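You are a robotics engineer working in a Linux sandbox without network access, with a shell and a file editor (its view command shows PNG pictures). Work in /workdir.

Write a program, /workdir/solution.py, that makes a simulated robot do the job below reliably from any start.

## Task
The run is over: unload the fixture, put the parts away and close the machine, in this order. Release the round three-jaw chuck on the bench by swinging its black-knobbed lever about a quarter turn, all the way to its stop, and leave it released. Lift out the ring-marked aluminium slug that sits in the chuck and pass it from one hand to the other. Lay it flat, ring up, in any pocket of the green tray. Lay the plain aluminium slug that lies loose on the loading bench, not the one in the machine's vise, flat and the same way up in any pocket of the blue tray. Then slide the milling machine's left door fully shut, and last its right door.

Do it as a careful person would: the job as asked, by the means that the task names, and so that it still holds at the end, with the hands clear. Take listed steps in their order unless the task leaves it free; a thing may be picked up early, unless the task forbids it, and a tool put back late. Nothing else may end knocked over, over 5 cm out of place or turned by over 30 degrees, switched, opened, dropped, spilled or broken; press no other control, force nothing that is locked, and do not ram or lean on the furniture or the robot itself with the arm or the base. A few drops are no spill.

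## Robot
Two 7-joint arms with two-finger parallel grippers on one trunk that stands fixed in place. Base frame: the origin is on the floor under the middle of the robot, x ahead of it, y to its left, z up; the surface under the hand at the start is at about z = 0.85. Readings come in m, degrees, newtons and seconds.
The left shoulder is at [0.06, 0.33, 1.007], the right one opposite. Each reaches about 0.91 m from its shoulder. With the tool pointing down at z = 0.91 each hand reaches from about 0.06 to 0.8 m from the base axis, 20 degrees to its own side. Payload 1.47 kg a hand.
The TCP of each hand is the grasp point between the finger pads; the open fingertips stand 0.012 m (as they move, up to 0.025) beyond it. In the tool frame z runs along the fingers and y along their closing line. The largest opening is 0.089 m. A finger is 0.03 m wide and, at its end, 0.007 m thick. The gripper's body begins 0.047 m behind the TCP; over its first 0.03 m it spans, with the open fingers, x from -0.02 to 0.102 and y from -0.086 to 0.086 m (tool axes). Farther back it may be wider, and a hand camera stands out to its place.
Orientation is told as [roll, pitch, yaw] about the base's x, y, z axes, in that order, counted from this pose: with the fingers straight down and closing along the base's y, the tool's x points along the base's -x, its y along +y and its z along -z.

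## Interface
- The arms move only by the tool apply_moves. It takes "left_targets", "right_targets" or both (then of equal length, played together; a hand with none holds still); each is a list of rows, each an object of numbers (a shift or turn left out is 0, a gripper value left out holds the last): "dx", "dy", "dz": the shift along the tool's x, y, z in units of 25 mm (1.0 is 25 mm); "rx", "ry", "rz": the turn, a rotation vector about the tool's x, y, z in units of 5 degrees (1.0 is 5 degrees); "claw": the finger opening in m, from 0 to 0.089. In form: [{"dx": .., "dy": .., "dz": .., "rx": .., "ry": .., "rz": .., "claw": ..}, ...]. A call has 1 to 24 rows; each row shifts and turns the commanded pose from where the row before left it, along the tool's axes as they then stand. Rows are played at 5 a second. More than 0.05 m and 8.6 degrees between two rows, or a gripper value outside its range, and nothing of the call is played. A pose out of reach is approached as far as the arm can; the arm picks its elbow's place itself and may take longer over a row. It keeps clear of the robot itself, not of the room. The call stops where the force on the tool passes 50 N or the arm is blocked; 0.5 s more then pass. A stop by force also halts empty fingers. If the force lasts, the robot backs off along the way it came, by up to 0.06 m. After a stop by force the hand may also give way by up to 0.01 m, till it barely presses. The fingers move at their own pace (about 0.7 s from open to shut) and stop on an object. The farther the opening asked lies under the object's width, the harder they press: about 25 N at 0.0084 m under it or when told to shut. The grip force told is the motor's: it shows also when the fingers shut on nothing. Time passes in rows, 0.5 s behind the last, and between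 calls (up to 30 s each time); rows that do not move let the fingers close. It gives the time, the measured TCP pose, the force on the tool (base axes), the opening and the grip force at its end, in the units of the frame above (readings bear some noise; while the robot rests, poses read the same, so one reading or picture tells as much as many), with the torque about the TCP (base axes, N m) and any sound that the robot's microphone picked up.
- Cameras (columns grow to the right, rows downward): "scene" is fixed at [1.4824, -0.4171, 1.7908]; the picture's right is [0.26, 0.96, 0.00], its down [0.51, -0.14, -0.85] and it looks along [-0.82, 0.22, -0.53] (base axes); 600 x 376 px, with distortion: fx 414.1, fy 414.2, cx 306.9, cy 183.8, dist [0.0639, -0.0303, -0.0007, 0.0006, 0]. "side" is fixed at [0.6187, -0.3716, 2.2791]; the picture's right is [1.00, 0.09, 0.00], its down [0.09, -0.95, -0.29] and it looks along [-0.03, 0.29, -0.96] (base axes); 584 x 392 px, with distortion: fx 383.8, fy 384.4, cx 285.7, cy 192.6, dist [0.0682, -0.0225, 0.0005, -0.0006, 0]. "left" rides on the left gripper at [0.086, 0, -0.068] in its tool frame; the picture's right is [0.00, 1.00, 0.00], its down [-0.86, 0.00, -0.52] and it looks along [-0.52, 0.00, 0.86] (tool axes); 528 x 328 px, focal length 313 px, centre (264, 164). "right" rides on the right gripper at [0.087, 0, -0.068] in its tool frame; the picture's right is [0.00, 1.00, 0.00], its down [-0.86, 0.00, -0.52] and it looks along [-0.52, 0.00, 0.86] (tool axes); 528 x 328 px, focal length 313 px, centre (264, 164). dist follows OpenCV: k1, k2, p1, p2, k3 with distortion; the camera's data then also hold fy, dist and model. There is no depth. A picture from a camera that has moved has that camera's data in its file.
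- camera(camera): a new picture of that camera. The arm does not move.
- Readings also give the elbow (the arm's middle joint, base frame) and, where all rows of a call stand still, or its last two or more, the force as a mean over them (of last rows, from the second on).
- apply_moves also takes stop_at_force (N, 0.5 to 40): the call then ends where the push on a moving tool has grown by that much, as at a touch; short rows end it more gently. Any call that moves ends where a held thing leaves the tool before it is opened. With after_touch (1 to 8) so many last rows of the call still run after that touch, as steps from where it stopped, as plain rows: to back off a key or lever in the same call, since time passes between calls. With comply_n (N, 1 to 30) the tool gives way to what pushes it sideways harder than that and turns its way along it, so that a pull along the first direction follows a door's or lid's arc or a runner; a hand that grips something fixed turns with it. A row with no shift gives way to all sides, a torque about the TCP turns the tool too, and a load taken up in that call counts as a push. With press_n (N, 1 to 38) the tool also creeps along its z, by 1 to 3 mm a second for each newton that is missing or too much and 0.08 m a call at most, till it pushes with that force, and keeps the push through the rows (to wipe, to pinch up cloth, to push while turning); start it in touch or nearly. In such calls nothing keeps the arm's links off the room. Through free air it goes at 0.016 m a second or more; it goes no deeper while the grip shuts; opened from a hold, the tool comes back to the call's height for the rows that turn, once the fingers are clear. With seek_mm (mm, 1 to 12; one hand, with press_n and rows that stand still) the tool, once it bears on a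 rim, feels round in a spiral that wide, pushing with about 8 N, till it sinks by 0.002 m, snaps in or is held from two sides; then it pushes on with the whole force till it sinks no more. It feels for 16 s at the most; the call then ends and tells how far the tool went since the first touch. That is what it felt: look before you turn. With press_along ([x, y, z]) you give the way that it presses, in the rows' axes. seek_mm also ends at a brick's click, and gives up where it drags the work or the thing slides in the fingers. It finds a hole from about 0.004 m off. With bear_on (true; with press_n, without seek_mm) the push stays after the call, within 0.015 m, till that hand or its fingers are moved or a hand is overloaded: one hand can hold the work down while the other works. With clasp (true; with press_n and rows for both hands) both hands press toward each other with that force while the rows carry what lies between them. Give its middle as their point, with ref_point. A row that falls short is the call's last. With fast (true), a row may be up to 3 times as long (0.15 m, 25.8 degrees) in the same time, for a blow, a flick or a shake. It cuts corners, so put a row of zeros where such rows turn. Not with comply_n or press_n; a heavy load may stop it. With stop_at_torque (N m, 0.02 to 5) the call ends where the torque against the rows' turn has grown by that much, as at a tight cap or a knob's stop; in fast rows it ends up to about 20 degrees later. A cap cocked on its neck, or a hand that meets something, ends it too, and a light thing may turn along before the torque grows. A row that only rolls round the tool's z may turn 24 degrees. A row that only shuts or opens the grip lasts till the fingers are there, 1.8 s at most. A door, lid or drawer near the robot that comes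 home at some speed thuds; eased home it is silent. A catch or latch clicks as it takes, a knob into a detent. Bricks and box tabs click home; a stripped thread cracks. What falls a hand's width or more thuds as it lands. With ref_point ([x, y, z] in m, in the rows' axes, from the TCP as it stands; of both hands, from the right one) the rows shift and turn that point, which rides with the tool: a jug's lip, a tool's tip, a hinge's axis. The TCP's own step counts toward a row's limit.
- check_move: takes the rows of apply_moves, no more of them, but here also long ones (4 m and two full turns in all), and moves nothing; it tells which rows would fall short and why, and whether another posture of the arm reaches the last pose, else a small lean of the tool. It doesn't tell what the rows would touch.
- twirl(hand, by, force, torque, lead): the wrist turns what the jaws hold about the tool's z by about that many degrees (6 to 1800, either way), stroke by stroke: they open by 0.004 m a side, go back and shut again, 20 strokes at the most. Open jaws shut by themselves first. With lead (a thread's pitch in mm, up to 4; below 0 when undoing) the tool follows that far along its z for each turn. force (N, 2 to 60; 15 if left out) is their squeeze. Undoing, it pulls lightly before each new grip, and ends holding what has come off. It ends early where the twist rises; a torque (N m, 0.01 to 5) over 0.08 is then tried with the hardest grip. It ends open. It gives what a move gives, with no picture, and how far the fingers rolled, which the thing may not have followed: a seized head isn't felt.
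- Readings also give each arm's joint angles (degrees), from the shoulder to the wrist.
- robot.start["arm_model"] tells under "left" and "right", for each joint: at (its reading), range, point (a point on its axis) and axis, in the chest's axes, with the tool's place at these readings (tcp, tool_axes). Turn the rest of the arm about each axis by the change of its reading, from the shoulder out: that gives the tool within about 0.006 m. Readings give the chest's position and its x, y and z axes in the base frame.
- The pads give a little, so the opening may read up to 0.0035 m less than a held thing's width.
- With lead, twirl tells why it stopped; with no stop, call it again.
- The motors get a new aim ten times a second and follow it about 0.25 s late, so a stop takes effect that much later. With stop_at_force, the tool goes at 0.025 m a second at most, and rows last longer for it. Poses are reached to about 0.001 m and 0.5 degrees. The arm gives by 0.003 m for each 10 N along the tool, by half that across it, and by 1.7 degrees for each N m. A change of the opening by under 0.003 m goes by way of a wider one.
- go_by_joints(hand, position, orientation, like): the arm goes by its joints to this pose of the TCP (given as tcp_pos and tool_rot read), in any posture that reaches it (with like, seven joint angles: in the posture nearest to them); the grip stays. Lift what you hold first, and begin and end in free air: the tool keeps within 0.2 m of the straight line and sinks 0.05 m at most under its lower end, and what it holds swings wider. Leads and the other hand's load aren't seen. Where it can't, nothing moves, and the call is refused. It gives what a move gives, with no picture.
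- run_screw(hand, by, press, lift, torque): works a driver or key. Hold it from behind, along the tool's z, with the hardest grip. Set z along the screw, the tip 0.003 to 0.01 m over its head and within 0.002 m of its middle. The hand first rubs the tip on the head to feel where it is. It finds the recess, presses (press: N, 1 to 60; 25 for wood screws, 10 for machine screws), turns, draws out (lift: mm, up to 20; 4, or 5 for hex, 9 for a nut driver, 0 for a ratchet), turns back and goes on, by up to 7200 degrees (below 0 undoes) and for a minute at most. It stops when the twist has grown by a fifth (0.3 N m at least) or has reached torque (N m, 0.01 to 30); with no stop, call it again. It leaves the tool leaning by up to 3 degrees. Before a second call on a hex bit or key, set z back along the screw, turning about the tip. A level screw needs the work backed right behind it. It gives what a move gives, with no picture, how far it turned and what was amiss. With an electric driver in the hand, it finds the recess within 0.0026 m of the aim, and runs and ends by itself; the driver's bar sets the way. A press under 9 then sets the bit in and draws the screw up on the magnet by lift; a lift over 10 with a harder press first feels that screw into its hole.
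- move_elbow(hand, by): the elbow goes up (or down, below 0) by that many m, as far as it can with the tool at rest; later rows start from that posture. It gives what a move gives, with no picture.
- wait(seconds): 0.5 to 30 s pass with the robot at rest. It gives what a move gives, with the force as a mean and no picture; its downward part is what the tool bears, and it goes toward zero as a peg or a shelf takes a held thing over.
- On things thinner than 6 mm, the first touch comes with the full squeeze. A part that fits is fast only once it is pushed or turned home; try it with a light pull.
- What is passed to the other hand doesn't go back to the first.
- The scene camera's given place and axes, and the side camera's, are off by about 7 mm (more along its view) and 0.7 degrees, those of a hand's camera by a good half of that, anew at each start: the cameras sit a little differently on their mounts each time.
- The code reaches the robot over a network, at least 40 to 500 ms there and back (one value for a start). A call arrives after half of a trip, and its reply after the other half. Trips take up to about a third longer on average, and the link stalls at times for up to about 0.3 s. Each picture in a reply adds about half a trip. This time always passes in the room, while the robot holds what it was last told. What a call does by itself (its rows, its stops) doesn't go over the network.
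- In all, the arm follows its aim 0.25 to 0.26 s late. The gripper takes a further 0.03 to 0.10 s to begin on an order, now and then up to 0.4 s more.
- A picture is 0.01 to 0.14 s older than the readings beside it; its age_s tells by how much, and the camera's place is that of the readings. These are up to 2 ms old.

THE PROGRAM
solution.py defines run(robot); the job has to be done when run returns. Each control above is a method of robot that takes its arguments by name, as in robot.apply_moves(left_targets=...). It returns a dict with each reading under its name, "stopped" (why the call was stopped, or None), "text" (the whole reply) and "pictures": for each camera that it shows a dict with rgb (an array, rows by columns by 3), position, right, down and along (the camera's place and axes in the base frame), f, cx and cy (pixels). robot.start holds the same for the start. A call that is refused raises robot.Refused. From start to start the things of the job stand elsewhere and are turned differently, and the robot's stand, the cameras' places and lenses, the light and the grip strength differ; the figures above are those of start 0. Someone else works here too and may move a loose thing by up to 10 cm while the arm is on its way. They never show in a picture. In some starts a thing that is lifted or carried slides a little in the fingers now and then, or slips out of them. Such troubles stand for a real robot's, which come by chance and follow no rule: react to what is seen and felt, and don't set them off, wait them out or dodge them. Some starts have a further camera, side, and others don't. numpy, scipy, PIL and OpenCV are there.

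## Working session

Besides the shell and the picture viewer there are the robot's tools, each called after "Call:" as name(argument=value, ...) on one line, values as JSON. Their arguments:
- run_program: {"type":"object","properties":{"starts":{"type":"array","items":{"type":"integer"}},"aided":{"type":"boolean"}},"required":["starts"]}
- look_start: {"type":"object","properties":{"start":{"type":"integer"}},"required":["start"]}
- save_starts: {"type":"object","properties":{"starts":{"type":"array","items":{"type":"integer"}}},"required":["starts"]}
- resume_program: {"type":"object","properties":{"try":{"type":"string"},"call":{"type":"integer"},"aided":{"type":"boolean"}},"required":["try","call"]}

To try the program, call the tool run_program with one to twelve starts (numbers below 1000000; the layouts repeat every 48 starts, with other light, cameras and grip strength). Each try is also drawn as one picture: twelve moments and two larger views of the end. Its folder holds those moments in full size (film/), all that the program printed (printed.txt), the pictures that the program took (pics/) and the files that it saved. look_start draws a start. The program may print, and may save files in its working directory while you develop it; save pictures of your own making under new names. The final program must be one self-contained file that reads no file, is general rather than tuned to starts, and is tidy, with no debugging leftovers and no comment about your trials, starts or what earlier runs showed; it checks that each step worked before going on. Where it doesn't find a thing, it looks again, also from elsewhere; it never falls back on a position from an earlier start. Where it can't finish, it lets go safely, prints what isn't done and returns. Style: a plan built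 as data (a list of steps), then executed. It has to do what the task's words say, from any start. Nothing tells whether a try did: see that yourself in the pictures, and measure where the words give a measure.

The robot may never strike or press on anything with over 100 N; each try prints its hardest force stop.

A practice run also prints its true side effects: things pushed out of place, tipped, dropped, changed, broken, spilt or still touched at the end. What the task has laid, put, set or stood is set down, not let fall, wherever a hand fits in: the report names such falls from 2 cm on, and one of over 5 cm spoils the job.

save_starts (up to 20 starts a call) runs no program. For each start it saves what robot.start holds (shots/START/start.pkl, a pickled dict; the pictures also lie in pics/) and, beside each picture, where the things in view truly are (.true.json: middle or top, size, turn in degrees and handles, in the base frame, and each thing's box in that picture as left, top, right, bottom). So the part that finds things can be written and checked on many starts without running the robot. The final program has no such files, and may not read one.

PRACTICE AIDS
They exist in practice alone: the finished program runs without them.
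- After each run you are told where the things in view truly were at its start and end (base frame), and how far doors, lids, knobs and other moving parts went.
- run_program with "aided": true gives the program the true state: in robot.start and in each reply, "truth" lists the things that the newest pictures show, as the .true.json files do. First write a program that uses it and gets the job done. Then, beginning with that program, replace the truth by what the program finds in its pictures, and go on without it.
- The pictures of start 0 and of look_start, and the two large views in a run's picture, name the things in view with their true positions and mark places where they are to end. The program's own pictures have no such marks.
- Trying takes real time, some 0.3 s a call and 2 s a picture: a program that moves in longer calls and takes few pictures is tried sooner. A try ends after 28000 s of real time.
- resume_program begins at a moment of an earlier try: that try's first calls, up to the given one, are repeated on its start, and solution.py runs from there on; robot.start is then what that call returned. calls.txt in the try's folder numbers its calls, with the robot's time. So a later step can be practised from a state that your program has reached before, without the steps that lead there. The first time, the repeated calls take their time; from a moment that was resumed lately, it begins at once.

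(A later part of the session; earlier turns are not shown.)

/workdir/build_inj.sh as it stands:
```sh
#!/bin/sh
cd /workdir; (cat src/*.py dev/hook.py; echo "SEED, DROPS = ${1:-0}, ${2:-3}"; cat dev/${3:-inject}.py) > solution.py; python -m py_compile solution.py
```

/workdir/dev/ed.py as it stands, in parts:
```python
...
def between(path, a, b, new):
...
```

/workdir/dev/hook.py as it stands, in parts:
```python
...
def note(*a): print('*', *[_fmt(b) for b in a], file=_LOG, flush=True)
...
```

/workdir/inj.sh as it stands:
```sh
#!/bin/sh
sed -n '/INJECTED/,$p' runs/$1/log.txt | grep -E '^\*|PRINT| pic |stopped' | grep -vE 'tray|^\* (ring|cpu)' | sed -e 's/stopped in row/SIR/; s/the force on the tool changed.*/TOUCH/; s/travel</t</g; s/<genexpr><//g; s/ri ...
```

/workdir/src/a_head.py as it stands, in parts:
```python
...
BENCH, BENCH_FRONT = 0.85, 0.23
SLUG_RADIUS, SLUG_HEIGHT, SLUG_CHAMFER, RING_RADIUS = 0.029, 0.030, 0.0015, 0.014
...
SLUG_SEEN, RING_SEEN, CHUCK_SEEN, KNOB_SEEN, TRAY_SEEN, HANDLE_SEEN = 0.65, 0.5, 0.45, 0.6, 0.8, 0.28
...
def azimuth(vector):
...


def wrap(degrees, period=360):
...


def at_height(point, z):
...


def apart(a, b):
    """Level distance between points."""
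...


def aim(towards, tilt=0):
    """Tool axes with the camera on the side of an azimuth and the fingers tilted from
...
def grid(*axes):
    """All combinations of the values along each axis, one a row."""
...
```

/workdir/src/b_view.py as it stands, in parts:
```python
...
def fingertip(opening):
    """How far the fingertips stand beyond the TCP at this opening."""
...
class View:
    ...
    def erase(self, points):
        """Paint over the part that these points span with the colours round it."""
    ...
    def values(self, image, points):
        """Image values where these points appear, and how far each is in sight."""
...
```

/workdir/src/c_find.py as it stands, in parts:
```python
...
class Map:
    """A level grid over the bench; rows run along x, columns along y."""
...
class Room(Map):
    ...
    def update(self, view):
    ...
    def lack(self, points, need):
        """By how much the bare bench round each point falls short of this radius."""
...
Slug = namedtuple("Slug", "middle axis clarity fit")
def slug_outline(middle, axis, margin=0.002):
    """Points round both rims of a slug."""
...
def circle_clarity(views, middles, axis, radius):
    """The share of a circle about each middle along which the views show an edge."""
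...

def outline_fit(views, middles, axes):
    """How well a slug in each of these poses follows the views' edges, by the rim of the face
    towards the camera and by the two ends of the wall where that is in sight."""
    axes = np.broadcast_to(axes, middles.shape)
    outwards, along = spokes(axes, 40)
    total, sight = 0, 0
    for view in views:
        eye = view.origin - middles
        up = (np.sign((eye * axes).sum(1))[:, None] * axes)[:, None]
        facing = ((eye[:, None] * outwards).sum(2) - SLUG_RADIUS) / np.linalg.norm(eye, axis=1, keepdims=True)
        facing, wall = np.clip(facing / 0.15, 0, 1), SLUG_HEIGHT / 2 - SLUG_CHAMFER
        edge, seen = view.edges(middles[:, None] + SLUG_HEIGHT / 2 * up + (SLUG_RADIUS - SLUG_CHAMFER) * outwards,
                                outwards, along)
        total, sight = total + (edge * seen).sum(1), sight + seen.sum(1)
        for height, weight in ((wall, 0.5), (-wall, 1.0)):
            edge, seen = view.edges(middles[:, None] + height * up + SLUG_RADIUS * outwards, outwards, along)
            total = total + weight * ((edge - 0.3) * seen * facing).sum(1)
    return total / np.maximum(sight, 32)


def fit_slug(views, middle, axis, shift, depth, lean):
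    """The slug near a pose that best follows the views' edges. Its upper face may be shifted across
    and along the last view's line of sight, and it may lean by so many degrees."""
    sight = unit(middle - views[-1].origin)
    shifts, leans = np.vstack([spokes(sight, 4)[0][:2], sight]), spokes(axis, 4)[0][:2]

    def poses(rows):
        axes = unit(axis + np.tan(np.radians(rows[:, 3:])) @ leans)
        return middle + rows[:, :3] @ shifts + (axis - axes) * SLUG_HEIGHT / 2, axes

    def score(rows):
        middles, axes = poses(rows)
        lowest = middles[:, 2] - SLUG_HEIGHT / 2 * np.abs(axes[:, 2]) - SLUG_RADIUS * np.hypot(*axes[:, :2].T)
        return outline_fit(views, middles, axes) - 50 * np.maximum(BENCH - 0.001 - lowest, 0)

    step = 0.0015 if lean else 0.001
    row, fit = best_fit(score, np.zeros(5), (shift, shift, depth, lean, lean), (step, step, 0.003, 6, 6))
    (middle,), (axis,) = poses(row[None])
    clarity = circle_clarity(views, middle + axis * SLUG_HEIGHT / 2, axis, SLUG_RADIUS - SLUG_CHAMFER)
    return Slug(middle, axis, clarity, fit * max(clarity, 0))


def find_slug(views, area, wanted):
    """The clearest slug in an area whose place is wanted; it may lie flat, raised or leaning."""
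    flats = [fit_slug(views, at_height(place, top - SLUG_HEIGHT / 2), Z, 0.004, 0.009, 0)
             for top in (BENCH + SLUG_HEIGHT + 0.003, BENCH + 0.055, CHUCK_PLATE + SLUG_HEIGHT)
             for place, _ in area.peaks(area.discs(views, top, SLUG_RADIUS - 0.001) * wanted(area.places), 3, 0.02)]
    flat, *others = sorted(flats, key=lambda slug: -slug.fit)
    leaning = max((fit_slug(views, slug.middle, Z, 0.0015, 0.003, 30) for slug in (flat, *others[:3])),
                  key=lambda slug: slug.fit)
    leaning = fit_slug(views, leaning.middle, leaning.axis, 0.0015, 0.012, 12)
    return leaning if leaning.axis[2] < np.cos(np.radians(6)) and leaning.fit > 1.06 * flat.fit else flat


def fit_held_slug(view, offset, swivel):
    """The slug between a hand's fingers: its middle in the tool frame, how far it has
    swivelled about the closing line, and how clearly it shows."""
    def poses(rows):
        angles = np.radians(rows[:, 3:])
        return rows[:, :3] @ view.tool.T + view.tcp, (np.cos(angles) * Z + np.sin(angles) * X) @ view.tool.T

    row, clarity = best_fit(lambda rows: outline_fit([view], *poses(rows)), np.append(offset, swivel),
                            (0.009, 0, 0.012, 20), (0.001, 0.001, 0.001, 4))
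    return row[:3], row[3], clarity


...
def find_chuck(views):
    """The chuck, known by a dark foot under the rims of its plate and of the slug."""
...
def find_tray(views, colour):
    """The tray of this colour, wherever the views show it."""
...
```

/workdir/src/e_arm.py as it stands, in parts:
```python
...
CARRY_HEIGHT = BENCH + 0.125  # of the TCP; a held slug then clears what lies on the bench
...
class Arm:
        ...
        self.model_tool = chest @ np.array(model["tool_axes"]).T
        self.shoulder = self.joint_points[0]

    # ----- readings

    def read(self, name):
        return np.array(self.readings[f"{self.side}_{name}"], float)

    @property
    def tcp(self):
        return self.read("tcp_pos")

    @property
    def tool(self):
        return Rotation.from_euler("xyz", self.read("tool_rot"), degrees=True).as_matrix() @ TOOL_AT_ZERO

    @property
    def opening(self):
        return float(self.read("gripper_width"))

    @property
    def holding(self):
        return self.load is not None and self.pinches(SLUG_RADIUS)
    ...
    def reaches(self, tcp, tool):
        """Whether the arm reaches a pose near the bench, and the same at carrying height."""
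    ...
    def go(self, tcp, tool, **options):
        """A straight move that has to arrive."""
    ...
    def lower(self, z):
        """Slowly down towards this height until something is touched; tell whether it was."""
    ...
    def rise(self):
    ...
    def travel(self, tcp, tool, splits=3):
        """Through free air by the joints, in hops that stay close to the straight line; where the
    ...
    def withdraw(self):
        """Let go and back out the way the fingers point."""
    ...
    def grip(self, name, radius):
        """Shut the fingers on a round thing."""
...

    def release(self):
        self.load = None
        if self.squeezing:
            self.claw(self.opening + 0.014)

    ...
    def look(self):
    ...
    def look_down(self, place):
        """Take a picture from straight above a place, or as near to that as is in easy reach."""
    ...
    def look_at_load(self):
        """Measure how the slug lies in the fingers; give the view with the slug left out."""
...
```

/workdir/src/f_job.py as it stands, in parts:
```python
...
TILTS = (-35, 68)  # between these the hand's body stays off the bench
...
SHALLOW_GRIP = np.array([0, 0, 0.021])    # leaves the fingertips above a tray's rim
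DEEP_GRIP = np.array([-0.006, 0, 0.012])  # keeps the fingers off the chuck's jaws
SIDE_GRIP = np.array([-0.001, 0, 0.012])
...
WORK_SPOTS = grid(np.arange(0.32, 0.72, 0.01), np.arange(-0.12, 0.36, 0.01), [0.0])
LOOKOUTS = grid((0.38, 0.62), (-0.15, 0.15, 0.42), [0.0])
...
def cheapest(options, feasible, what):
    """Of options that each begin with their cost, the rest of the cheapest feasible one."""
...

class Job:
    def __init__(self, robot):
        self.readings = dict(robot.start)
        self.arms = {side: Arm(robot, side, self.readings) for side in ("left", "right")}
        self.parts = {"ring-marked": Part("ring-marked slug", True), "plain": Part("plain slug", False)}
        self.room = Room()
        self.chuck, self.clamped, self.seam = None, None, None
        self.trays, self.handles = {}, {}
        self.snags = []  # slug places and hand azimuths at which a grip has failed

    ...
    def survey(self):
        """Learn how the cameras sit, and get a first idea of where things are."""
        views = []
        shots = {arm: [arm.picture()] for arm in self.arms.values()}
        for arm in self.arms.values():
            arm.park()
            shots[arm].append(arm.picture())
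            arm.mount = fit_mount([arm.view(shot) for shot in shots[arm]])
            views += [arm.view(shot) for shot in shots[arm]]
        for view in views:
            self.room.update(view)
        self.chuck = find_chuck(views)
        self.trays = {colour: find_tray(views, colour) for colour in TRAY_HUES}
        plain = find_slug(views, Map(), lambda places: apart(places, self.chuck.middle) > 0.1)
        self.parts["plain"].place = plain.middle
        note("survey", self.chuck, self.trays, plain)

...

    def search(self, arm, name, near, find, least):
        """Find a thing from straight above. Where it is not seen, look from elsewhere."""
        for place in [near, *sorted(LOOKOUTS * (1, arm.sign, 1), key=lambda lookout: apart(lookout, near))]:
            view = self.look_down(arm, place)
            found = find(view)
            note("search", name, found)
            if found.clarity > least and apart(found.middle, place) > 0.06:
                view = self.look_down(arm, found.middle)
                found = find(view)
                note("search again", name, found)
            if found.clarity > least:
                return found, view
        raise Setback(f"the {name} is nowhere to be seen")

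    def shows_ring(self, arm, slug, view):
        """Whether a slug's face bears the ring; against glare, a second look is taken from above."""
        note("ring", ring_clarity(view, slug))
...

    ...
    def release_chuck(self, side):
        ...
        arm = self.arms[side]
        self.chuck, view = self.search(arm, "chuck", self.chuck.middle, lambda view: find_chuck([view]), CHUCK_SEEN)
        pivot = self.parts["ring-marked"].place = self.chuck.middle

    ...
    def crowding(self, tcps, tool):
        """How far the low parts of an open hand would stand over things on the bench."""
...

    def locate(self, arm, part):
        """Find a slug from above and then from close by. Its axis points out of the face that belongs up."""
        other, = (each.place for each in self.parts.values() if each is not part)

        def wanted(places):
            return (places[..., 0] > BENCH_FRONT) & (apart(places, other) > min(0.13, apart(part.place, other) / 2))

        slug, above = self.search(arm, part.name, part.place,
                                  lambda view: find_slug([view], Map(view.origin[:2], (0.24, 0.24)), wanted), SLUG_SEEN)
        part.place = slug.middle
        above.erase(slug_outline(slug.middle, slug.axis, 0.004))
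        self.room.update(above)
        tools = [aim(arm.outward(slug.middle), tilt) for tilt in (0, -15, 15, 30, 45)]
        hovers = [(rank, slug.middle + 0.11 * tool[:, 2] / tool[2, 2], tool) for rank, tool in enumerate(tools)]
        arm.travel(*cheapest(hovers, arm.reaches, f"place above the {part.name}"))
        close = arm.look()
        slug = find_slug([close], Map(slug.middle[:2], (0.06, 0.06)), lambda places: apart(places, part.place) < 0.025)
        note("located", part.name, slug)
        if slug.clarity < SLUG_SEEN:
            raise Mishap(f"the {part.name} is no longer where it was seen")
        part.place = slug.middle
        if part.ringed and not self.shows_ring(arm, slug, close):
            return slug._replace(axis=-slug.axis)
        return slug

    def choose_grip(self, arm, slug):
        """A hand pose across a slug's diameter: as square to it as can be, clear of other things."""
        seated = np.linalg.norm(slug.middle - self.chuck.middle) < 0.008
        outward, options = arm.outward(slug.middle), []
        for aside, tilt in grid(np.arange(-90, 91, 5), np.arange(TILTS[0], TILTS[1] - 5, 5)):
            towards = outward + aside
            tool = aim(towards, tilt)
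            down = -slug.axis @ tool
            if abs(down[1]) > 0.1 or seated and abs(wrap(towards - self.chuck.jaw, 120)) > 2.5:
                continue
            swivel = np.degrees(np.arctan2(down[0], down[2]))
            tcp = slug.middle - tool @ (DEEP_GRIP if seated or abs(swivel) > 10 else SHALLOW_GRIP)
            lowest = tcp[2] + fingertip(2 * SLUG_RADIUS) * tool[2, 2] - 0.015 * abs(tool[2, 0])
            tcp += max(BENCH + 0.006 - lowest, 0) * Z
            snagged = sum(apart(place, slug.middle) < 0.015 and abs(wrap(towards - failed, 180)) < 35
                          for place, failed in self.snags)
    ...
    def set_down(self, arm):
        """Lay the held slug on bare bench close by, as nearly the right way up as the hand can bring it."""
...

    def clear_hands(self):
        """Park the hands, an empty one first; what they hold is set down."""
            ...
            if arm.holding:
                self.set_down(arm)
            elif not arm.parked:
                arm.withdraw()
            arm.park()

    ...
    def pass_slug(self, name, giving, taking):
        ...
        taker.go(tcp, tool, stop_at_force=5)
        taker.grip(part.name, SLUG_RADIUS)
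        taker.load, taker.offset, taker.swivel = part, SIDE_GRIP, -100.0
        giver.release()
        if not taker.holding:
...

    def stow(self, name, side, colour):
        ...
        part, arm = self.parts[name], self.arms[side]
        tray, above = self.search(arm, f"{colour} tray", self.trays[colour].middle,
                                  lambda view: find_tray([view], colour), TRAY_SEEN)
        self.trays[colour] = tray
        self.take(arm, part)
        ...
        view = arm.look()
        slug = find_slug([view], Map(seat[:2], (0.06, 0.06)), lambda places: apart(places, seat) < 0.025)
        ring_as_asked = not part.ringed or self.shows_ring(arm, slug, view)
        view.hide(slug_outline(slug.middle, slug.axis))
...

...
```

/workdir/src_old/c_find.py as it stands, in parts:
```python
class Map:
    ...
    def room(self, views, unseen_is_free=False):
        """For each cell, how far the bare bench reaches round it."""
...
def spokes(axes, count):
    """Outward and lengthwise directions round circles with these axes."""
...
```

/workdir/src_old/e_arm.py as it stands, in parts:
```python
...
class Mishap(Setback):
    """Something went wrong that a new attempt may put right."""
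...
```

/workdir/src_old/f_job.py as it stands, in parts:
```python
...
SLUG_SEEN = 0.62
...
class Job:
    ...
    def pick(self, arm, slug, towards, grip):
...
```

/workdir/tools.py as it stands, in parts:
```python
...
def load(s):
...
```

```bash
cd /workdir; cat > dev/e1.py <<'EOF'
from dev.ed import *
sub('src/c_find.py','''    clarity = circle_clarity(views, middle + axis * SLUG_HEIGHT / 2, axis, SLUG_RADIUS - SLUG_CHAMFER)
    return Slug(middle, axis, clarity, fit * max(clarity, 0))
''','''    clarity = face_clarity(views, middle + axis * SLUG_HEIGHT / 2, axis)
    return Slug(middle, axis, clarity, fit * clarity)
''')
sub('src/c_find.py','''def outline_fit(views''','''def face_clarity(views, middle, axis):
    """How clearly the views show a slug's face: a whole rim round mostly smooth metal (1 at best)."""
    points = middle + np.array([0.004, 0.008, 0.019, 0.022, 0.024])[:, None, None] * spokes(axis, 40)[0]
    slope, seen = (np.array(each) for each in zip(*(view.values(view.slopes, points) for view in views)))
    smooth = ((np.linalg.norm(slope, axis=-1) < 6) * seen).sum() / max(seen.sum(), 1)
    return max(circle_clarity(views, middle, axis, SLUG_RADIUS - SLUG_CHAMFER), 0) * min(smooth / 0.7, 1)


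def outline_fit(views''')

between('src/f_job.py','    def search(self','    def shows_ring','''    def sightings(self, arm, name, near, find, least):
        """Each sighting of a thing from straight above: first where it is expected, then from elsewhere."""
        for place in [near, *sorted(LOOKOUTS * (1, arm.sign, 1), key=lambda lookout: apart(lookout, near))]:
            view = self.look_down(arm, place)
            found = find(view)
            note("search", name, found)
            if found.clarity > least and apart(found.middle, place) > 0.06:
                view = self.look_down(arm, found.middle)
                found = find(view)
                note("search again", name, found)
            if found.clarity > least:
                yield found, view
        raise Mishap(f"the {name} is nowhere to be seen")

''')
sub('src/f_job.py','''        self.chuck, view = self.search(arm, "chuck", self.chuck.middle, lambda view: find_chuck([view]), CHUCK_SEEN)
''','''        self.chuck, view = next(self.sightings(arm, "chuck", self.chuck.middle,
                                               lambda view: find_chuck([view]), CHUCK_SEEN))
''')
sub('src/f_job.py','''        tray, above = self.search(arm, f"{colour} tray", self.trays[colour].middle,
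                                  lambda view: find_tray([view], colour), TRAY_SEEN)
''','''        tray, above = next(self.sightings(arm, f"{colour} tray", self.trays[colour].middle,
                                          lambda view: find_tray([view], colour), TRAY_SEEN))
''')
between('src/f_job.py','    def locate(self','    def clear_hands','''    def locate(self, arm, part):
        """Find a slug from above and make sure of it from close by; tell also whether it is upside down."""
        other, = (each.place for each in self.parts.values() if each is not part)
        mirages = []

        def find(view):
            area = Map(view.origin[:2], (0.24, 0.24))
            wanted = area.places[..., 0] > BENCH_FRONT
            for place in mirages:
                wanted &= apart(area.places, place) > 0.025
            slug = find_slug([view], area, wanted & (apart(area.places, other) > 0.045))
            berth = min(0.13, apart(part.place, other) / 2)  # the other slug may have been moved this far
            if apart(slug.middle, other) < berth and slug_near(view, other).clarity < SLUG_SEEN:
                return find_slug([view], area, wanted & (apart(area.places, other) > berth))
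            return slug

        for rough, above in self.sightings(arm, part.name, part.place, find, SLUG_SEEN):
            tools = [aim(arm.outward(rough.middle), tilt) for tilt in (0, -15, 15, 30, 45)]
            hovers = [(rank, rough.middle + 0.11 * tool[:, 2] / tool[2, 2], tool) for rank, tool in enumerate(tools)]
            arm.travel(*cheapest(hovers, arm.reaches, f"place above the {part.name}"))
            close = arm.look()
            slug = slug_near(close, rough.middle)
            note("located", part.name, slug)
            if slug.clarity > SLUG_SEEN:
                part.place = slug.middle
                above.erase(slug_outline(slug.middle, slug.axis, 0.005))
                self.room.update(above)
                return slug, part.ringed and not self.shows_ring(arm, slug, close)
            mirages.append(rough.middle)

    def choose_grip(self, arm, slug):
        """A hand pose across a slug's diameter: as square to it as can be, clear of other things."""
        seated = np.linalg.norm(slug.middle - self.chuck.middle) < 0.008
        outward, options = arm.outward(slug.middle), []
        for aside, tilt in grid(np.arange(-90, 91, 5), np.arange(TILTS[0], TILTS[1] - 5, 5)):
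            towards = outward + aside
            tool = aim(towards, tilt)
            down = -slug.axis @ tool
            if abs(down[1]) > 0.1 or seated and abs(wrap(towards - self.chuck.jaw, 120)) > 2.5:
                continue
            swivel = np.degrees(np.arctan2(down[0], down[2]))
            tcp = grip_place(slug.middle, tool, DEEP_GRIP if seated or abs(swivel) > 10 else SHALLOW_GRIP)
            snagged = sum(apart(place, slug.middle) < 0.015 and abs(wrap(towards - failed, 180)) < 35
                          for place, failed in self.snags)
            cost = abs(swivel) / 5 + abs(aside) / 90 + self.crowding(tcp, tool) / 0.005 + 4 * snagged
            options.append((cost, tcp, tool, towards, swivel))
        return cheapest(options, lambda tcp, tool, *_: arm.reaches(tcp, tool), "way to grip the slug")

    def take(self, arm, part):
        """Pick a slug up so that it hangs level and the right way up under an upright hand."""
        slug, upside_down = self.locate(arm, part)
        tcp, tool, towards, swivel = self.choose_grip(arm, slug)
        note("grip", tcp, towards - arm.outward(tcp), swivel, self.crowding(tcp, tool))
        arm.travel(at_height(tcp, max(CARRY_HEIGHT, tcp[2] + 0.06)), tool)
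        self.snags.append((slug.middle, towards))
        arm.go(tcp, tool, stop_at_force=6)
        arm.pick(part, swivel)
        self.snags.pop()
        arm.go(tcp + 0.02 * Z, tool, stop_at_force=15)
        arm.rise()
        arm.look_at_load()
        if abs(arm.swivel) > 12:
            raise Mishap(f"the {part.name} has to be set down and gripped anew")
        if upside_down:
            self.tip_over(arm)
            raise Mishap(f"the {part.name} lay upside down and has to be turned over")

    def tip_over(self, arm):
        """Stand the held slug on its side and grip it there anew, so that setting it down turns it over."""
        part = arm.load
        for tilt, next_tilt, swivel in ((-arm.swivel, -20, 20), (TILTS[1], 0, -90)):
            self.touch_down(arm, tilt, next_tilt)
            tool = aim(arm.facing, next_tilt)
            arm.release()
            arm.go(grip_place(part.place, tool, SIDE_GRIP), tool, stop_at_force=12)
            arm.pick(part, swivel)

    def touch_down(self, arm, tilt, next_tilt):
        """Bring the held slug down on bare bench close by with the hand at a tilt, where it can be
        gripped again at the next."""
        here = arm.load.place
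        spots, options = WORK_SPOTS * (1, arm.sign, 1) + (BENCH + SLUG_RADIUS) * Z, []
        for extra, towards in ((0, arm.facing), (0.5, arm.outward(here))):
            tool = aim(towards, tilt)
            tcps = spots - tool @ arm.offset
            costs = extra + apart(spots, here) + 10 * (self.room.lack(spots, 0.055) + self.crowding(tcps, tool))
            options += zip(costs, spots, tcps, itertools.repeat(tool))
        _, tcp, tool = cheapest(options, lambda spot, tcp, tool: arm.reaches(spot, aim(arm.outward(spot), next_tilt))
                                and arm.reaches(tcp, tool), "bare spot for the slug")
        note("set down", tcp, tilt)
        if apart(tcp, arm.tcp) < 0.03 and np.allclose(tool, arm.tool, atol=0.2):
            arm.go(at_height(tcp, arm.tcp[2]), tool)
        else:
            arm.rise()
            arm.travel(at_height(tcp, CARRY_HEIGHT), tool)
        if not arm.lower(BENCH):
            raise Mishap("no bench was felt under the slug")

''')
sub('src/f_job.py','''                self.set_down(arm)
            elif not arm.parked:
                arm.withdraw()
''','''                self.touch_down(arm, np.clip(-arm.swivel, *TILTS), 0)
            if not arm.parked:
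                arm.withdraw()
''')
sub('src/f_job.py','''        taker.grip(part.name, SLUG_RADIUS)
        taker.load, taker.offset, taker.swivel = part, SIDE_GRIP, -100.0
''','''        taker.pick(part, -100)
''')
sub('src/f_job.py','''        slug = find_slug([view], Map(seat[:2], (0.06, 0.06)), lambda places: apart(places, seat) < 0.025)
''','''        slug = slug_near(view, seat)
''')
sub('src/f_job.py','''        plain = find_slug(views, Map(), lambda places: apart(places, self.chuck.middle) > 0.1)
''','''        plain = find_slug(views, self.room, apart(self.room.places, self.chuck.middle) > 0.1)
''')
sub('src/f_job.py','''class Job:
''','''def grip_place(middle, tool, offset):
    """Where the TCP has a slug at this offset in the hand, or higher where the fingers would touch the bench."""
    tcp = middle - tool @ offset
    lowest = tcp[2] + fingertip(2 * SLUG_RADIUS) * tool[2, 2] - 0.015 * abs(tool[2, 0])
    return tcp + max(BENCH + 0.006 - lowest, 0) * Z


class Job:
''')
sub('src/c_find.py','SLUG_RADIUS - 0.001) * wanted(area.places), 3','SLUG_RADIUS - 0.001) * wanted, 3')
sub('src/c_find.py','"""The clearest slug in an area whose place is wanted;','"""The clearest slug in the wanted cells of an area;')
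sub('src/c_find.py','def fit_held_slug','''def slug_near(view, place):
    area = Map(place[:2], (0.06, 0.06))
    return find_slug([view], area, apart(area.places, place) < 0.025)


def fit_held_slug''')
sub('src/e_arm.py','''    def release(self):''','''    def pick(self, part, swivel):
        """Shut the fingers on a slug, which has swivelled so far about their closing line."""
        self.grip(part.name, SLUG_RADIUS)
        self.load, self.offset, self.swivel = part, (part.place - self.tcp) @ self.tool * (1, 0, 1), swivel

    def release(self):''')
sub('src/e_arm.py','''    @property
    def opening(self):''','''    @property
    def facing(self):
        """The azimuth on the camera's side of the hand."""
        return azimuth(self.tool[:, 1]) + 90

    @property
    def opening(self):''')
EOF
python -m dev.e1; grep -n "set_down\|self.search" src/*.py; grep -n "Setback" src/*.py
```

```text
src/a_head.py:32:class Setback(Exception):
src/f_job.py:33:    raise Setback(f"there is no {what} within reach")
src/f_job.py:356:        raise Setback(f"the handle of the {arm.side} door is nowhere to be seen")
src/f_job.py:418:        raise Setback(trouble)
src/f_job.py:429:    except Setback as reason:
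src/f_job.py:433:        except Setback as reason:
```

```bash
cd /workdir; ./build_inj.sh 0 2; python -m pyflakes solution.py 2>/dev/null | head
```

```text
(no output)
```

Call:
run_program(starts=[26,27,28,38], aided=true)

```text
start 26: the program ran to its end; ended at 547 s after 277 calls; force stops 0; side effects: job card was pushed out of place; marked was dropped, not set down; slug was dropped, not set down; ring-marked aluminium slug was let fall 6 cm into its place; round aluminium slug was let fall 6 cm into its place; picture: runs/018_start26/film.png
truly, at the start (base frame, m): chuck lever middle [0.539, 0.301, 0.896], turned to 90.3 degrees (shut 0.0, open 100.0); ring-marked aluminium slug middle [0.64, 0.36, 0.918], turned -90.0 degrees; done tray top [0.378, -0.275, 0.855], turned -95.0 degrees; round aluminium slug middle [0.272, 0.512, 0.865], turned 41.0 degrees; raw tray top [0.29, 0.082, 0.855], turned -97.0 degrees; left sliding door middle [0.969, 0.541, 1.372], slid to 0.353 (shut 0.0, open 0.353); right sliding door middle [0.969, -0.577, 1.372], slid to 0.353 (shut 0.0, open 0.353)
truly, at the end (base frame, m): chuck lever middle [0.582, 0.461, 0.896], turned to -0.0 degrees (shut 0.0, open 100.0); ring-marked aluminium slug middle [0.414, -0.277, 0.87], turned -32.0 degrees; done tray top [0.378, -0.275, 0.855], turned -95.0 degrees; round aluminium slug middle [0.327, 0.075, 0.87], turned -38.0 degrees; raw tray top [0.29, 0.082, 0.855], turned -97.0 degrees; left sliding door middle [0.969, 0.541, 1.372], slid to 0.353 (shut 0.0, open 0.353); right sliding door middle [0.969, -0.577, 1.372], slid to 0.353 (shut 0.0, open 0.353); green parts tray middle [0.378, -0.275, 0.859], turned -95.0 degrees; inspection stamp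 middle [0.525, -0.25, 0.885], turned -85.0 degrees; right chuck jaw middle [0.614, 0.315, 0.911], slid to -0.0 (shut 0.0, open 0.01); ink pad middle [0.525, -0.36, 0.856], turned -93.0 degrees; left chuck jaw middle [0.614, 0.405, 0.911], slid to -0.0 (shut 0.0, open 0.01); chip brush middle [0.61, -0.33, 0.858], turned 88.0 degrees; oilstone middle [0.555, 0.15, 0.862], turned -15.0 degrees; rear chuck jaw middle [0.692, 0.36, 0.911], slid to -0.0 (shut 0.0, open 0.01)
truly, parts that move: chuck lever turns from 0 (shut) to 100 (open) degrees: 90.3 at the start, -0 to 90.3 on the way, -0 at the end; left sliding door slides from 0 (shut) to 353 (open) mm: 353 at the start, 353 to 353 on the way, 353 at the end; right sliding door slides from 0 (shut) to 353 (open) mm: 353 at the start, 353 to 353 on the way, 353 at the end; right chuck jaw slides from 0 (shut) to 10 (open) mm: 7.9 at the start, -0 to 7.9 on the way, -0 at the end; left chuck jaw slides from 0 (shut) to 10 (open) mm: 7.9 at the start, -0 to 7.9 on the way, -0 at the end; rear chuck jaw slides from 0 (shut) to 10 (open) mm: 7.9 at the start, -0 to 7.9 on the way, -0 at the end; gauge plunger knob slides from 0 (shut) to 15 (open) mm: -0 at the start, -0 to -0 on the way, -0 at the end; tool drawer slides from 0 (shut) to 380 (open) mm: 0 at the start, 0 to 0 on the way, 0 at the end
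Trying again: the ring-marked slug left the left hand.
Trying again: the ring-marked slug is nowhere to be seen.
Trying again: the ring-marked slug left the left hand.
Trying again: the ring-marked slug left the left hand.
Trying again: the ring-marked slug left the right hand.
Trying again: the ring-marked slug left the right hand.
Trying again: the plain slug left the left hand.
Trying again: the plain slug cannot be made out in the left hand.
Trying again: the plain slug left the left hand.
The job is done.

start 27: the program ran to its end; ended at 632 s after 313 calls; force stops 0; side effects: marked was dropped, not set down; marked doesn't lie flat; ring-marked aluminium slug was let fall 8 cm into its place; picture: runs/018_start27/film.png
truly, at the start (base frame, m): chuck lever middle [0.539, 0.301, 0.896], turned to 90.3 degrees (shut 0.0, open 100.0); ring-marked aluminium slug middle [0.64, 0.36, 0.918], turned -90.0 degrees; done tray top [0.354, -0.29, 0.855], turned 6.0 degrees; round aluminium slug middle [0.436, 0.124, 0.865], turned -71.0 degrees; raw tray top [0.285, 0.122, 0.855], turned -88.0 degrees; left sliding door middle [0.969, 0.541, 1.372], slid to 0.353 (shut 0.0, open 0.353); right sliding door middle [0.969, -0.577, 1.372], slid to 0.353 (shut 0.0, open 0.353)
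truly, at the end (base frame, m): chuck lever middle [0.582, 0.461, 0.896], turned to -0.0 degrees (shut 0.0, open 100.0); ring-marked aluminium slug middle [0.528, 0.302, 0.879], turned -76.0 degrees; done tray top [0.354, -0.29, 0.855], turned 6.0 degrees; round aluminium slug middle [0.436, 0.124, 0.865], turned -71.0 degrees; raw tray top [0.285, 0.122, 0.855], turned -88.0 degrees; left sliding door middle [0.969, 0.541, 1.372], slid to 0.353 (shut 0.0, open 0.353); right sliding door middle [0.969, -0.577, 1.372], slid to 0.353 (shut 0.0, open 0.353); green parts tray middle [0.354, -0.29, 0.859], turned 6.0 degrees; inspection stamp middle [0.525, -0.25, 0.885], turned -85.0 degrees; right chuck jaw middle [0.614, 0.315, 0.911], slid to -0.0 (shut 0.0, open 0.01); ink pad middle [0.525, -0.36, 0.856], turned -93.0 degrees; left chuck jaw middle [0.614, 0.405, 0.911], slid to -0.0 (shut 0.0, open 0.01); chip brush middle [0.61, -0.33, 0.858], turned 88.0 degrees; blue parts tray middle [0.285, 0.122, 0.859], turned -88.0 degrees; oilstone middle [0.555, 0.15, 0.862], turned -15.0 degrees; rear chuck jaw middle [0.692, 0.36, 0.911], slid to -0.0 (shut 0.0, open 0.01)
truly, parts that move: chuck lever turns from 0 (shut) to 100 (open) degrees: 90.3 at the start, -0 to 90.3 on the way, -0 at the end; left sliding door slides from 0 (shut) to 353 (open) mm: 353 at the start, 353 to 353 on the way, 353 at the end; right sliding door slides from 0 (shut) to 353 (open) mm: 353 at the start, 353 to 353 on the way, 353 at the end; right chuck jaw slides from 0 (shut) to 10 (open) mm: 7.9 at the start, -0 to 7.9 on the way, -0 at the end; left chuck jaw slides from 0 (shut) to 10 (open) mm: 7.9 at the start, -0 to 7.9 on the way, -0 at the end; rear chuck jaw slides from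 0 (shut) to 10 (open) mm: 7.9 at the start, -0 to 7.9 on the way, -0 at the end; gauge plunger knob slides from 0 (shut) to 15 (open) mm: -0 at the start, -0 to -0 on the way, -0 at the end; clamp drawer slides from 0 (shut) to 380 (open) mm: 0 at the start, 0 to 0 on the way, 0 at the end
Trying again: the ring-marked slug left the left hand.
Trying again: the ring-marked slug is nowhere to be seen.
Trying again: the ring-marked slug is nowhere to be seen.
Trying again: the ring-marked slug is nowhere to be seen.
Trying again: the ring-marked slug is nowhere to be seen.
Trying again: the ring-marked slug is nowhere to be seen.
Trying again: the ring-marked slug is nowhere to be seen.
Trying again: the ring-marked slug is nowhere to be seen.
Trying again: the ring-marked slug is nowhere to be seen.
Trying again: the ring-marked slug is nowhere to be seen.
Trying again: the ring-marked slug is nowhere to be seen.
Trying again: the ring-marked slug is nowhere to be seen.
Trying again: the ring-marked slug is nowhere to be seen.
Trying again: the ring-marked slug is nowhere to be seen.
Stopped: the ring-marked slug is nowhere to be seen. Not done: pass the ring-marked slug from hand to hand; lay the ring-marked slug in the green tray; lay the plain slug in the blue tray.

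start 28: the program ran to its end; ended at 306 s after 143 calls; force stops 0; side effects: none; picture: runs/018_start28/film.png
truly, at the start (base frame, m): chuck lever middle [0.539, 0.301, 0.896], turned to 90.3 degrees (shut 0.0, open 100.0); ring-marked aluminium slug middle [0.64, 0.36, 0.918], turned -90.0 degrees; done tray top [0.298, -0.397, 0.855], turned -79.0 degrees; round aluminium slug middle [0.312, 0.444, 0.865], turned 42.0 degrees; raw tray top [0.379, -0.033, 0.855], turned 97.0 degrees; left sliding door middle [0.969, 0.541, 1.372], slid to 0.353 (shut 0.0, open 0.353); right sliding door middle [0.969, -0.577, 1.372], slid to 0.353 (shut 0.0, open 0.353)
truly, at the end (base frame, m): 
truly, parts that move: chuck lever turns from 0 (shut) to 100 (open) degrees: 90.3 at the start, -0 to 90.3 on the way, 0 at the end; left sliding door slides from 0 (shut) to 353 (open) mm: 353 at the start, 353 to 353 on the way, 353 at the end; right sliding door slides from 0 (shut) to 353 (open) mm: 353 at the start, 353 to 353 on the way, 353 at the end; right chuck jaw slides from 0 (shut) to 10 (open) mm: 7.9 at the start, -0 to 7.9 on the way, 0 at the end; left chuck jaw slides from 0 (shut) to 10 (open) mm: 7.9 at the start, -0 to 7.9 on the way, 0 at the end; rear chuck jaw slides from 0 (shut) to 10 (open) mm: 7.9 at the start, -0 to 7.9 on the way, 0 at the end; gauge plunger knob slides from 0 (shut) to 15 (open) mm: -0 at the start, -0 to -0 on the way, -0 at the end; air valve lever turns from 0 (shut) to 90 (open) degrees: 90 at the start, 90 to 90 on the way, 90 at the end
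Trying again: the ring-marked slug left the left hand.
Trying again: the ring-marked slug left the left hand.
Trying again: the ring-marked slug left the right hand.
Stopped: there is no bare spot for the slug within reach. Not done: lay the ring-marked slug in the green tray; lay the plain slug in the blue tray.

start 38: the program ran to its end; ended at 904 s after 507 calls; force stops 0; side effects: stamp tipped; stamp was pushed out of place; marked was dropped, not set down; marked doesn't lie flat; ring-marked aluminium slug was let fall 7 cm into its place; picture: runs/018_start38/film.png
truly, at the start (base frame, m): chuck lever middle [0.539, 0.401, 0.896], turned to 90.3 degrees (shut 0.0, open 100.0); ring-marked aluminium slug middle [0.64, 0.46, 0.918], turned -90.0 degrees; done tray top [0.34, -0.216, 0.855], turned 103.0 degrees; round aluminium slug middle [0.385, 0.535, 0.865], turned 9.0 degrees; raw tray top [0.355, 0.06, 0.855], turned -7.0 degrees; left sliding door middle [0.969, 0.641, 1.372], slid to 0.353 (shut 0.0, open 0.353); right sliding door middle [0.969, -0.476, 1.372], slid to 0.353 (shut 0.0, open 0.353); green parts tray middle [0.34, -0.216, 0.859], turned 103.0 degrees; ink pad middle [0.525, -0.26, 0.856], turned -93.0 degrees; inspection stamp middle [0.525, -0.15, 0.885], turned -85.0 degrees
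truly, at the end (base frame, m): chuck lever middle [0.582, 0.561, 0.896], turned to -0.0 degrees (shut 0.0, open 100.0); ring-marked aluminium slug middle [0.541, -0.154, 0.876], turned -135.0 degrees; done tray top [0.34, -0.216, 0.855], turned 103.0 degrees; round aluminium slug middle [0.385, 0.535, 0.865], turned 9.0 degrees; raw tray top [0.355, 0.06, 0.855], turned -7.0 degrees; left sliding door middle [0.969, 0.641, 1.372], slid to 0.353 (shut 0.0, open 0.353); right sliding door middle [0.969, -0.476, 1.372], slid to 0.353 (shut 0.0, open 0.353); green parts tray middle [0.34, -0.216, 0.859], turned 103.0 degrees; right chuck jaw middle [0.614, 0.415, 0.911], slid to -0.0 (shut 0.0, open 0.01); ink pad middle [0.525, -0.26, 0.856], turned -93.0 degrees; oilstone middle [0.555, 0.25, 0.862], turned -15.0 degrees; left chuck jaw middle [0.614, 0.505, 0.911], slid to -0.0 (shut 0.0, open 0.01)
truly, parts that move: chuck lever turns from 0 (shut) to 100 (open) degrees: 90.3 at the start, -0 to 90.3 on the way, -0 at the end; left sliding door slides from 0 (shut) to 353 (open) mm: 353 at the start, 353 to 353 on the way, 353 at the end; right sliding door slides from 0 (shut) to 353 (open) mm: 353 at the start, 353 to 353 on the way, 353 at the end; right chuck jaw slides from 0 (shut) to 10 (open) mm: 7.9 at the start, -0 to 7.9 on the way, -0 at the end; left chuck jaw slides from 0 (shut) to 10 (open) mm: 7.9 at the start, -0 to 7.9 on the way, -0 at the end; rear chuck jaw slides from 0 (shut) to 10 (open) mm: 7.9 at the start, -0 to 7.9 on the way, -0 at the end; gauge plunger knob slides from 0 (shut) to 15 (open) mm: -0 at the start, -0 to -0 on the way, -0 at the end; tool drawer slides from 0 (shut) to 380 (open) mm: 0 at the start, 0 to 0 on the way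, 0 at the end
Trying again: the ring-marked slug left the left hand.
Trying again: the ring-marked slug lay upside down and has to be turned over.
Trying again: the ring-marked slug left the left hand.
Trying again: the right hand did not get hold of the ring-marked slug.
Trying again: the ring-marked slug left the right hand.
Trying again: the ring-marked slug is nowhere to be seen.
Trying again: the ring-marked slug is nowhere to be seen.
Trying again: the ring-marked slug is nowhere to be seen.
Trying again: the ring-marked slug is nowhere to be seen.
Trying again: the ring-marked slug is nowhere to be seen.
Trying again: the ring-marked slug is nowhere to be seen.
Trying again: the ring-marked slug is nowhere to be seen.
Trying again: the ring-marked slug is nowhere to be seen.
Trying again: the ring-marked slug is nowhere to be seen.
Trying again: the ring-marked slug is nowhere to be seen.
Trying again: the ring-marked slug is nowhere to be seen.
Trying again: the ring-marked slug is nowhere to be seen.
Stopped: the ring-marked slug is nowhere to be seen. Not done: lay the ring-marked slug in the green tray; lay the plain slug in the blue tray.
```

```bash
cd /workdir; for s in 26 28; do echo "== $s"; W=110 ./inj.sh 018_start$s | head -70; done
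```

```text
== 26
* INJECTED DROP [0.6493 0.3297 0.975 ]
!!: the R left the left hand.
pic 11 R[0.653 0.333 0.926] tilt 21
(12) * search R ([0.6543 0.3338 0.9271] [0.3511 0.1255 0.9279] 0.867 1.006)
(13) * located R ([0.6462 0.335 0.9152] [-0.1557 -0.1167 0.9809] 0.633 0.653)
(14) * search R ([0.6642 0.3052 0.8725] [0.108 0.3005 0.9476] 0.658 0.607)
(15) * search again R ([0.749 0.196 0.9085] Z 0.444 0.233)
(16) * search R ([0.6681 0.3617 0.8757] [0.0807 0.192 0.9781] 0.544 0.357)
(17) * search R ([0.3626 0.242 0.8845] [-0.1222 -0.8109 0.5723] 0.593 0.219)
(18) * search R ([ 0.2889 -0.0127 0.9084] [ 0.0291 -0.2511 0.9675] 0.430 0.154)
(19) * search R ([ 0.5262 -0.233 0.9025] [-0.4124 -0.0995 0.9056] 0.492 0.322)
(20) * search R ([ 0.2813 -0.3201 0.8916] [0.0178 0.5219 0.8528] 0.411 0.217)
!!: the R is nowhere to be seen.
(21) (22) * search R ([0.6542 0.333 0.9278] [0.3559 0.0979 0.9294] 0.842 0.965)
(23) * located R ([0.6569 0.3359 0.9293] [ 0.2285 -0.1341 0.9643] 0.961 1.115)
* grip [0.6621 0.3346 0.9496] -14.866 0.203 0.000
!!: the R left the left hand.
pic 24 R[0.651 0.341 0.917] tilt 0
(25) * search R ([0.6521 0.3435 0.9236] Z 0.927 0.947)
(26) * located R ([0.6514 0.341 0.9146] Z 0.820 0.955)
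* grip [0.6514 0.341 0.9356] 0.000 0.000 0.002
pic 27 R[0.655 0.34 0.953] tilt 0
* held [0.6542 0.3402 0.9521] offset [0.0007 0. 0.0226] 0.000 1.738
* INJECTED DROP [0.6519 0.3541 0.975 ]
!!: the R left the left hand.
pic 28 R[0.648 0.355 0.927] tilt 22
(29) * search R ([0.6465 0.3558 0.927 ] [-0.365 0.0057 0.931 ] 0.967 1.541)
(30) * located R ([0.648 0.3546 0.926 ] [-0.3792 -0.0208 0.9251] 0.881 1.174)
* grip [0.6408 0.3543 0.9458] -0.000 2.318 0.000
pic 31 R[0.647 0.355 0.957] tilt 22
* held [0.6465 0.3552 0.9554] offset [-0.0003 0. 0.0198] 2.318 0.974
* spot [ 0.68 -0.07 0.92] 5.000 0.016
pic 32 R[0.682 -0.07 0.92] tilt 30
* held [ 0.6812 -0.07 0.9195] offset [-0.0004 0. 0.0196] 1.838 1.459
* set down [ 0.6827 -0.0829 0.8841] 68
129 lower<touch_down<clear r t 264.7 [ 0.6839 -0.0798 0.8823] F [0.3 -0.5 0.6] w 0.058 SIR 15 (right hand): TO
pic 33 R[0.678 -0.064 0.865] tilt 0
(34) * search R ([ 0.6788 -0.0603 0.8747] [ 0.0011 -0.3168 0.9485] 0.981 1.443)
(35) * located R ([ 0.6782 -0.0646 0.8641] Z 0.990 1.469)
* grip [ 0.6782 -0.0646 0.8851] -10.000 0.000 0.000
pic 36 R[0.676 -0.065 0.954] tilt 0
* held [ 0.6748 -0.0645 0.9525] offset [-0.0019 0. 0.0228] 0.000 1.349
* INJECTED DROP [ 0.5233 -0.1847 0.975 ]
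!!: the R left the right hand.
pic 37 R[0.527 -0.187 0.865] tilt 0
(38) * search R ([ 0.5302 -0.1856 0.873 ] [-0.2712 -0.0891 0.9584] 0.993 1.625)
(39) * located R ([ 0.5265 -0.187 0.864 ] Z 0.991 1.573)
* grip [ 0.5265 -0.187 0.885 ] -55.000 0.000 0.006
pic 40 R[0.524 -0.186 0.948] tilt 0
* held [ 0.5239 -0.185 0.9469] offset [-0.0018 0. 0.0293] -0.480 1.522
* INJECTED DROP [ 0.3866 -0.2648 0.975 ]
!!: the R left the right hand.
pic 41 R[0.385 -0.265 0.882] tilt 0
(42) * search R ([ 0.3858 -0.2682 0.8943] [-0.0325 0.2954 0.9548] 0.976 1.174)
(43) * located R ([ 0.385 -0.2661 0.8824] Z 0.976 1.418)
* grip [ 0.385 -0.2661 0.9034] 0.000 0.000 0.013
pic 44 R[0.383 -0.269 0.949] tilt 1
* held [ 0.382 -0.2688 0.9478] offset [-0.0028 0. 0.0249] 0.000 1.204
pic 45 R[0.387 -0.282 0.951] tilt 0
* held [ 0.3866 -0.2817 0.9495] offset [-0.0028 0. 0.0249] 0.000 1.234
pic 46 R[0.418 -0.276 0.902] tilt 0
* held [ 0.4184 -0.2755 0.9022] offset [-0.0021 0. 0.0239] 0.480 1.225
189 lower<stow r t 377.6 [ 0.4156 -0.2771 0.8941] F [0.2 -0.6 -2.2] w 0.0575 SIR 8 (right hand): TOUCH
pic 47 R[0.413 -0.277 0.87] tilt 1
* held [ 0.4128 -0.2775 0.8693] offset [-0.0026 0. 0.0248] 0.480 1.321
* depth [-0.0029 -0.0003 -0.0007]
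pic 48 R[0.414 -0.277 0.87] tilt 0
* stowed ([ 0.4142 -0.2775 0.8712] Z 0.983 1.495) [-0.0015 -0.0004 0.0012] ([ 0.3789 -0.2742 0. ] 85.370 0.996
(49) (50) * search plain slug ([0.2747 0.5103 0.8728] [-0.2085 0.2147 0.9542] 0.965 1.124)
(51) * located plain slug ([0.2725 0.5121 0.8655] Z 0.946 1.202)
== 28
* INJECTED DROP [0.6669 0.1225 0.975 ]
!!: the R left the left hand.
pic 11 R[0.654 0.111 0.865] tilt 0
(12) * search R ([0.6646 0.1268 0.8745] [0.1039 0.1424 0.9843] 0.629 0.351)
(13) * search R ([0.6554 0.1153 0.8732] [-0.1666 -0.1884 0.9679] 0.798 0.943)
(14) * located R ([0.654 0.1112 0.8647] Z 0.990 1.661)
* grip [0.654 0.1112 0.8857] 20.000 0.000 0.000
pic 15 R[0.653 0.11 0.955] tilt 0
* held [0.6523 0.1104 0.9522] offset [-0.0005 0. 0.0223] 0.000 1.547
* INJECTED DROP [0.6266 0.2975 0.975 ]
!!: the R left the left hand.
pic 16 R[0.705 0.253 0.865] tilt 0
(17) * search R ([0.7032 0.254 0.8652] Z 0.979 1.679)
(18) * search again R ([0.7068 0.2499 0.8757] [-0.1776 0.2368 0.9552] 0.969 1.351)
(19) * located R ([0.7045 0.2525 0.8641] Z 0.979 1.579)
* grip [0.7045 0.2525 0.8851] -20.000 0.000 0.001
pic 20 R[0.704 0.252 0.954] tilt 0
* held [0.7041 0.2519 0.9527] offset [-0.0005 0. 0.0232] 0.480 0.972
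* spot [ 0.68 -0.07 0.92] -5.000 0.032
pic 21 R[0.68 -0.069 0.92] tilt 30
* held [ 0.6792 -0.0696 0.919 ] offset [-0.0007 0. 0.0231] 0.000 1.575
* set down [ 0.6903 -0.0707 0.8857] 68
90 lower<touch_down<clear r t 193.3 [ 0.6898 -0.0701 0.884 ] F [-0.1 0.6 0.1] w 0.0572 SIR 15 (right hand): TO
pic 22 R[0.688 -0.059 0.865] tilt 0
(23) * search R ([ 0.6873 -0.0546 0.8735] [ 0.2116 -0.2424 0.9468] 0.993 1.575)
(24) * located R ([ 0.6887 -0.0581 0.8641] Z 0.943 1.175)
* grip [ 0.6887 -0.0581 0.8851] 0.000 0.000 0.000
pic 25 R[0.691 -0.055 0.956] tilt 0
* held [ 0.6904 -0.0549 0.9558] offset [0.0014 0. 0.0198] 0.480 1.183
* INJECTED DROP [ 0.3772 -0.3437 0.975 ]
!!: the R left the right hand.
pic 26 R[0.469 -0.325 0.865] tilt 180
(27) * search R ([ 0.469 -0.3259 0.8718] Z 0.991 1.731)
(28) * search again R ([ 0.4707 -0.3252 0.8721] Z 0.991 1.380)
(29) * located R ([ 0.4704 -0.3253 0.8661] Z 0.973 1.348)
(30) * grip [ 0.4704 -0.3253 0.8871] 0.000 0.000 0.000
pic 31 R[0.466 -0.327 0.952] tilt 180
* held [ 0.4655 -0.3269 0.9511] offset [-0.003 0. 0.0238] -0.480 1.403
* set down [ 0.4328 -0.28 0.9028] 0.480
134 lower<touch_down<tip_o r t 283.3 [ 0.4336 -0.2795 0.8878] F [-0.1 0.4 -2.8] w 0.0577 SIR 3 (right hand): T
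* set down [ 0.4343 -0.28 0.8962] -20
139 lower<touch_down<clear r t 296.5 [ 0.4353 -0.2801 0.8813] F [0.3 -1.1 0.3] w 0.0579 SIR 2 (right hand): TO
```

```bash
cd /workdir; for s in 27 38; do echo "== $s"; W=110 ./inj.sh 018_start$s | awk '/nowhere/{n++} n<1' | tail -48; done
```

```text
== 27
* INJECTED DROP [0.5997 0.3327 0.975 ]
!!: the R left the left hand.
pic 11 R[0.528 0.302 0.879] tilt 90
(12) * search R ([0.6597 0.3219 0.8696] Z 0.431 0.189)
(13) * search R ([0.5981 0.3543 0.8774] [0.3206 0.2102 0.9236] 0.465 0.312)
(14) * search R ([0.6597 0.328 0.8927] [-0.0609 -0.6251 0.7782] 0.569 0.291)
(15) * search R ([0.5336 0.2997 0.8726] [ 0.0134 -0.1048 0.9944] 0.426 0.222)
(16) * search R ([ 0.2714 -0.0072 0.8823] [0.382 0.2278 0.8957] 0.519 0.265)
(17) * search R ([ 0.5564 -0.0874 0.8865] [ 0.0158 -0.1508 0.9884] 0.420 0.202)
(18) * search R ([ 0.5278 -0.1421 0.8763] [-0.1515 -0.1444 0.9779] 0.439 0.213)
== 38
!!: the R lay upside down and has to be turned over.
* set down [0.3199 0.1871 0.8839] 68
79 lower<touch_down<clear l t 156.8 [0.3201 0.1862 0.8809] F [-0.3 -0.4 0.6] w 0.0576 SIR 6 (left hand): TOUCH
pic 17 R[0.331 0.191 0.865] tilt 0
(18) * search R ([0.3346 0.1898 0.8723] [-0.2147 0.1616 0.9632] 0.990 1.572)
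(19) * located R ([0.3308 0.1915 0.8646] Z 0.791 0.982)
* grip [0.3308 0.1915 0.8856] -50.000 0.000 0.000
pic 20 R[0.332 0.192 0.954] tilt 0
* held [0.3317 0.1922 0.9532] offset [0.0002 0. 0.0213] 0.520 1.185
* INJECTED DROP [0.6573 0.1421 0.975 ]
!!: the R left the left hand.
pic 21 R[0.653 0.129 0.865] tilt 0
(22) * search R ([0.65 0.1311 0.872 ] [ 0.2676 -0.1043 0.9579] 0.992 1.571)
(23) * located R ([0.6532 0.1288 0.8658] Z 0.936 1.249)
* grip [0.6532 0.1288 0.8868] 0.000 0.000 0.000
pic 24 R[0.653 0.129 0.952] tilt 0
* held [0.6527 0.1295 0.9507] offset [-0.0002 0. 0.024 ] 0.520 1.244
* spot [ 0.68 -0.07 0.92] 5.000 0.051
pic 25 R[0.68 -0.071 0.921] tilt 30
* held [ 0.6792 -0.0712 0.9196] offset [-0.0004 0. 0.0242] 0.520 1.531
* set down [ 0.6722 -0.0302 0.8848] 68
137 lower<touch_down<clear r t 258.0 [ 0.6725 -0.0306 0.883 ] F [0.0 -1.0 -0.6] w 0.0581 SIR 5 (right hand): T
pic 26 R[0.673 -0.019 0.865] tilt 0
(27) * search R ([ 0.6808 -0.0161 0.9328] [-0.1918 -0.4894 0.8507] 0.747 0.420)
(28) * located R ([ 0.6714 -0.0203 0.8731] [0.2134 0.2081 0.9545] 0.738 0.505)
* grip [ 0.6758 -0.0181 0.8856] -0.000 -21.595 0.000
!!: the right hand did not get hold of the R.
pic 29 R[0.724 -0.087 0.865] tilt 0
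(30) * search R ([ 0.7245 -0.0866 0.8652] Z 0.902 1.148)
(31) * search again R ([ 0.7271 -0.0896 0.8729] [-0.2722 0.1963 0.942 ] 0.807 0.625)
(32) * located R ([ 0.7264 -0.0864 0.8712] [-0.1345 0.0281 0.9905] 0.734 0.515)
* grip [ 0.7248 -0.0873 0.8921] 10.026 0.895 0.000
pic 33 R[0.726 -0.088 0.948] tilt 0
* held [ 0.7252 -0.0888 0.9471] offset [-0.0035 0. 0.0271] -5.105 1.618
* INJECTED DROP [ 0.5056 -0.1531 0.975 ]
!!: the R left the right hand.
pic 34 R[0.541 -0.154 0.876] tilt 27
(35) * search R ([ 0.5409 -0.1544 0.8759] [-0.3837 -0.2446 0.8905] 0.981 1.759)
(36) * located R ([ 0.5525 -0.1519 0.8859] Z 0.528 0.285)
(37) * search R ([ 0.6192 -0.195 0.8749] [ 0.0012 -0.3904 0.9206] 0.418 0.198)
(38) * search R ([ 0.5394 -0.156 0.8737] [-0.2862 -0.0893 0.954 ] 0.775 1.048)
(39) * search again R ([ 0.5515 -0.0646 0.9299] [-0.0586 -0.4131 0.9088] 0.410 0.192)
(40) * search R ([ 0.5756 -0.4806 0.9312] [-0.7246 0.1442 0.6739] 0.745 0.342)
(41) * search again R ([ 0.5325 -0.5333 0.9081] [-0.7569 0.0567 0.651 ] 0.726 0.324)
(42) * located R ([ 0.5383 -0.5027 0.8812] [ 0.2606 -0.3847 0.8855] 0.295 0.076)
(43) * search R ([ 0.266 -0.376 0.8784] [ 0.5886 -0.055 0.8065] 0.429 0.181)
(44) * search R ([0.5688 0.0453 0.9309] [-0.0096 0.3254 0.9455] 0.395 0.176)
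(45) * search R ([0.5329 0.033 0.8719] [-0.2117 0.1951 0.9577] 0.463 0.238)
```

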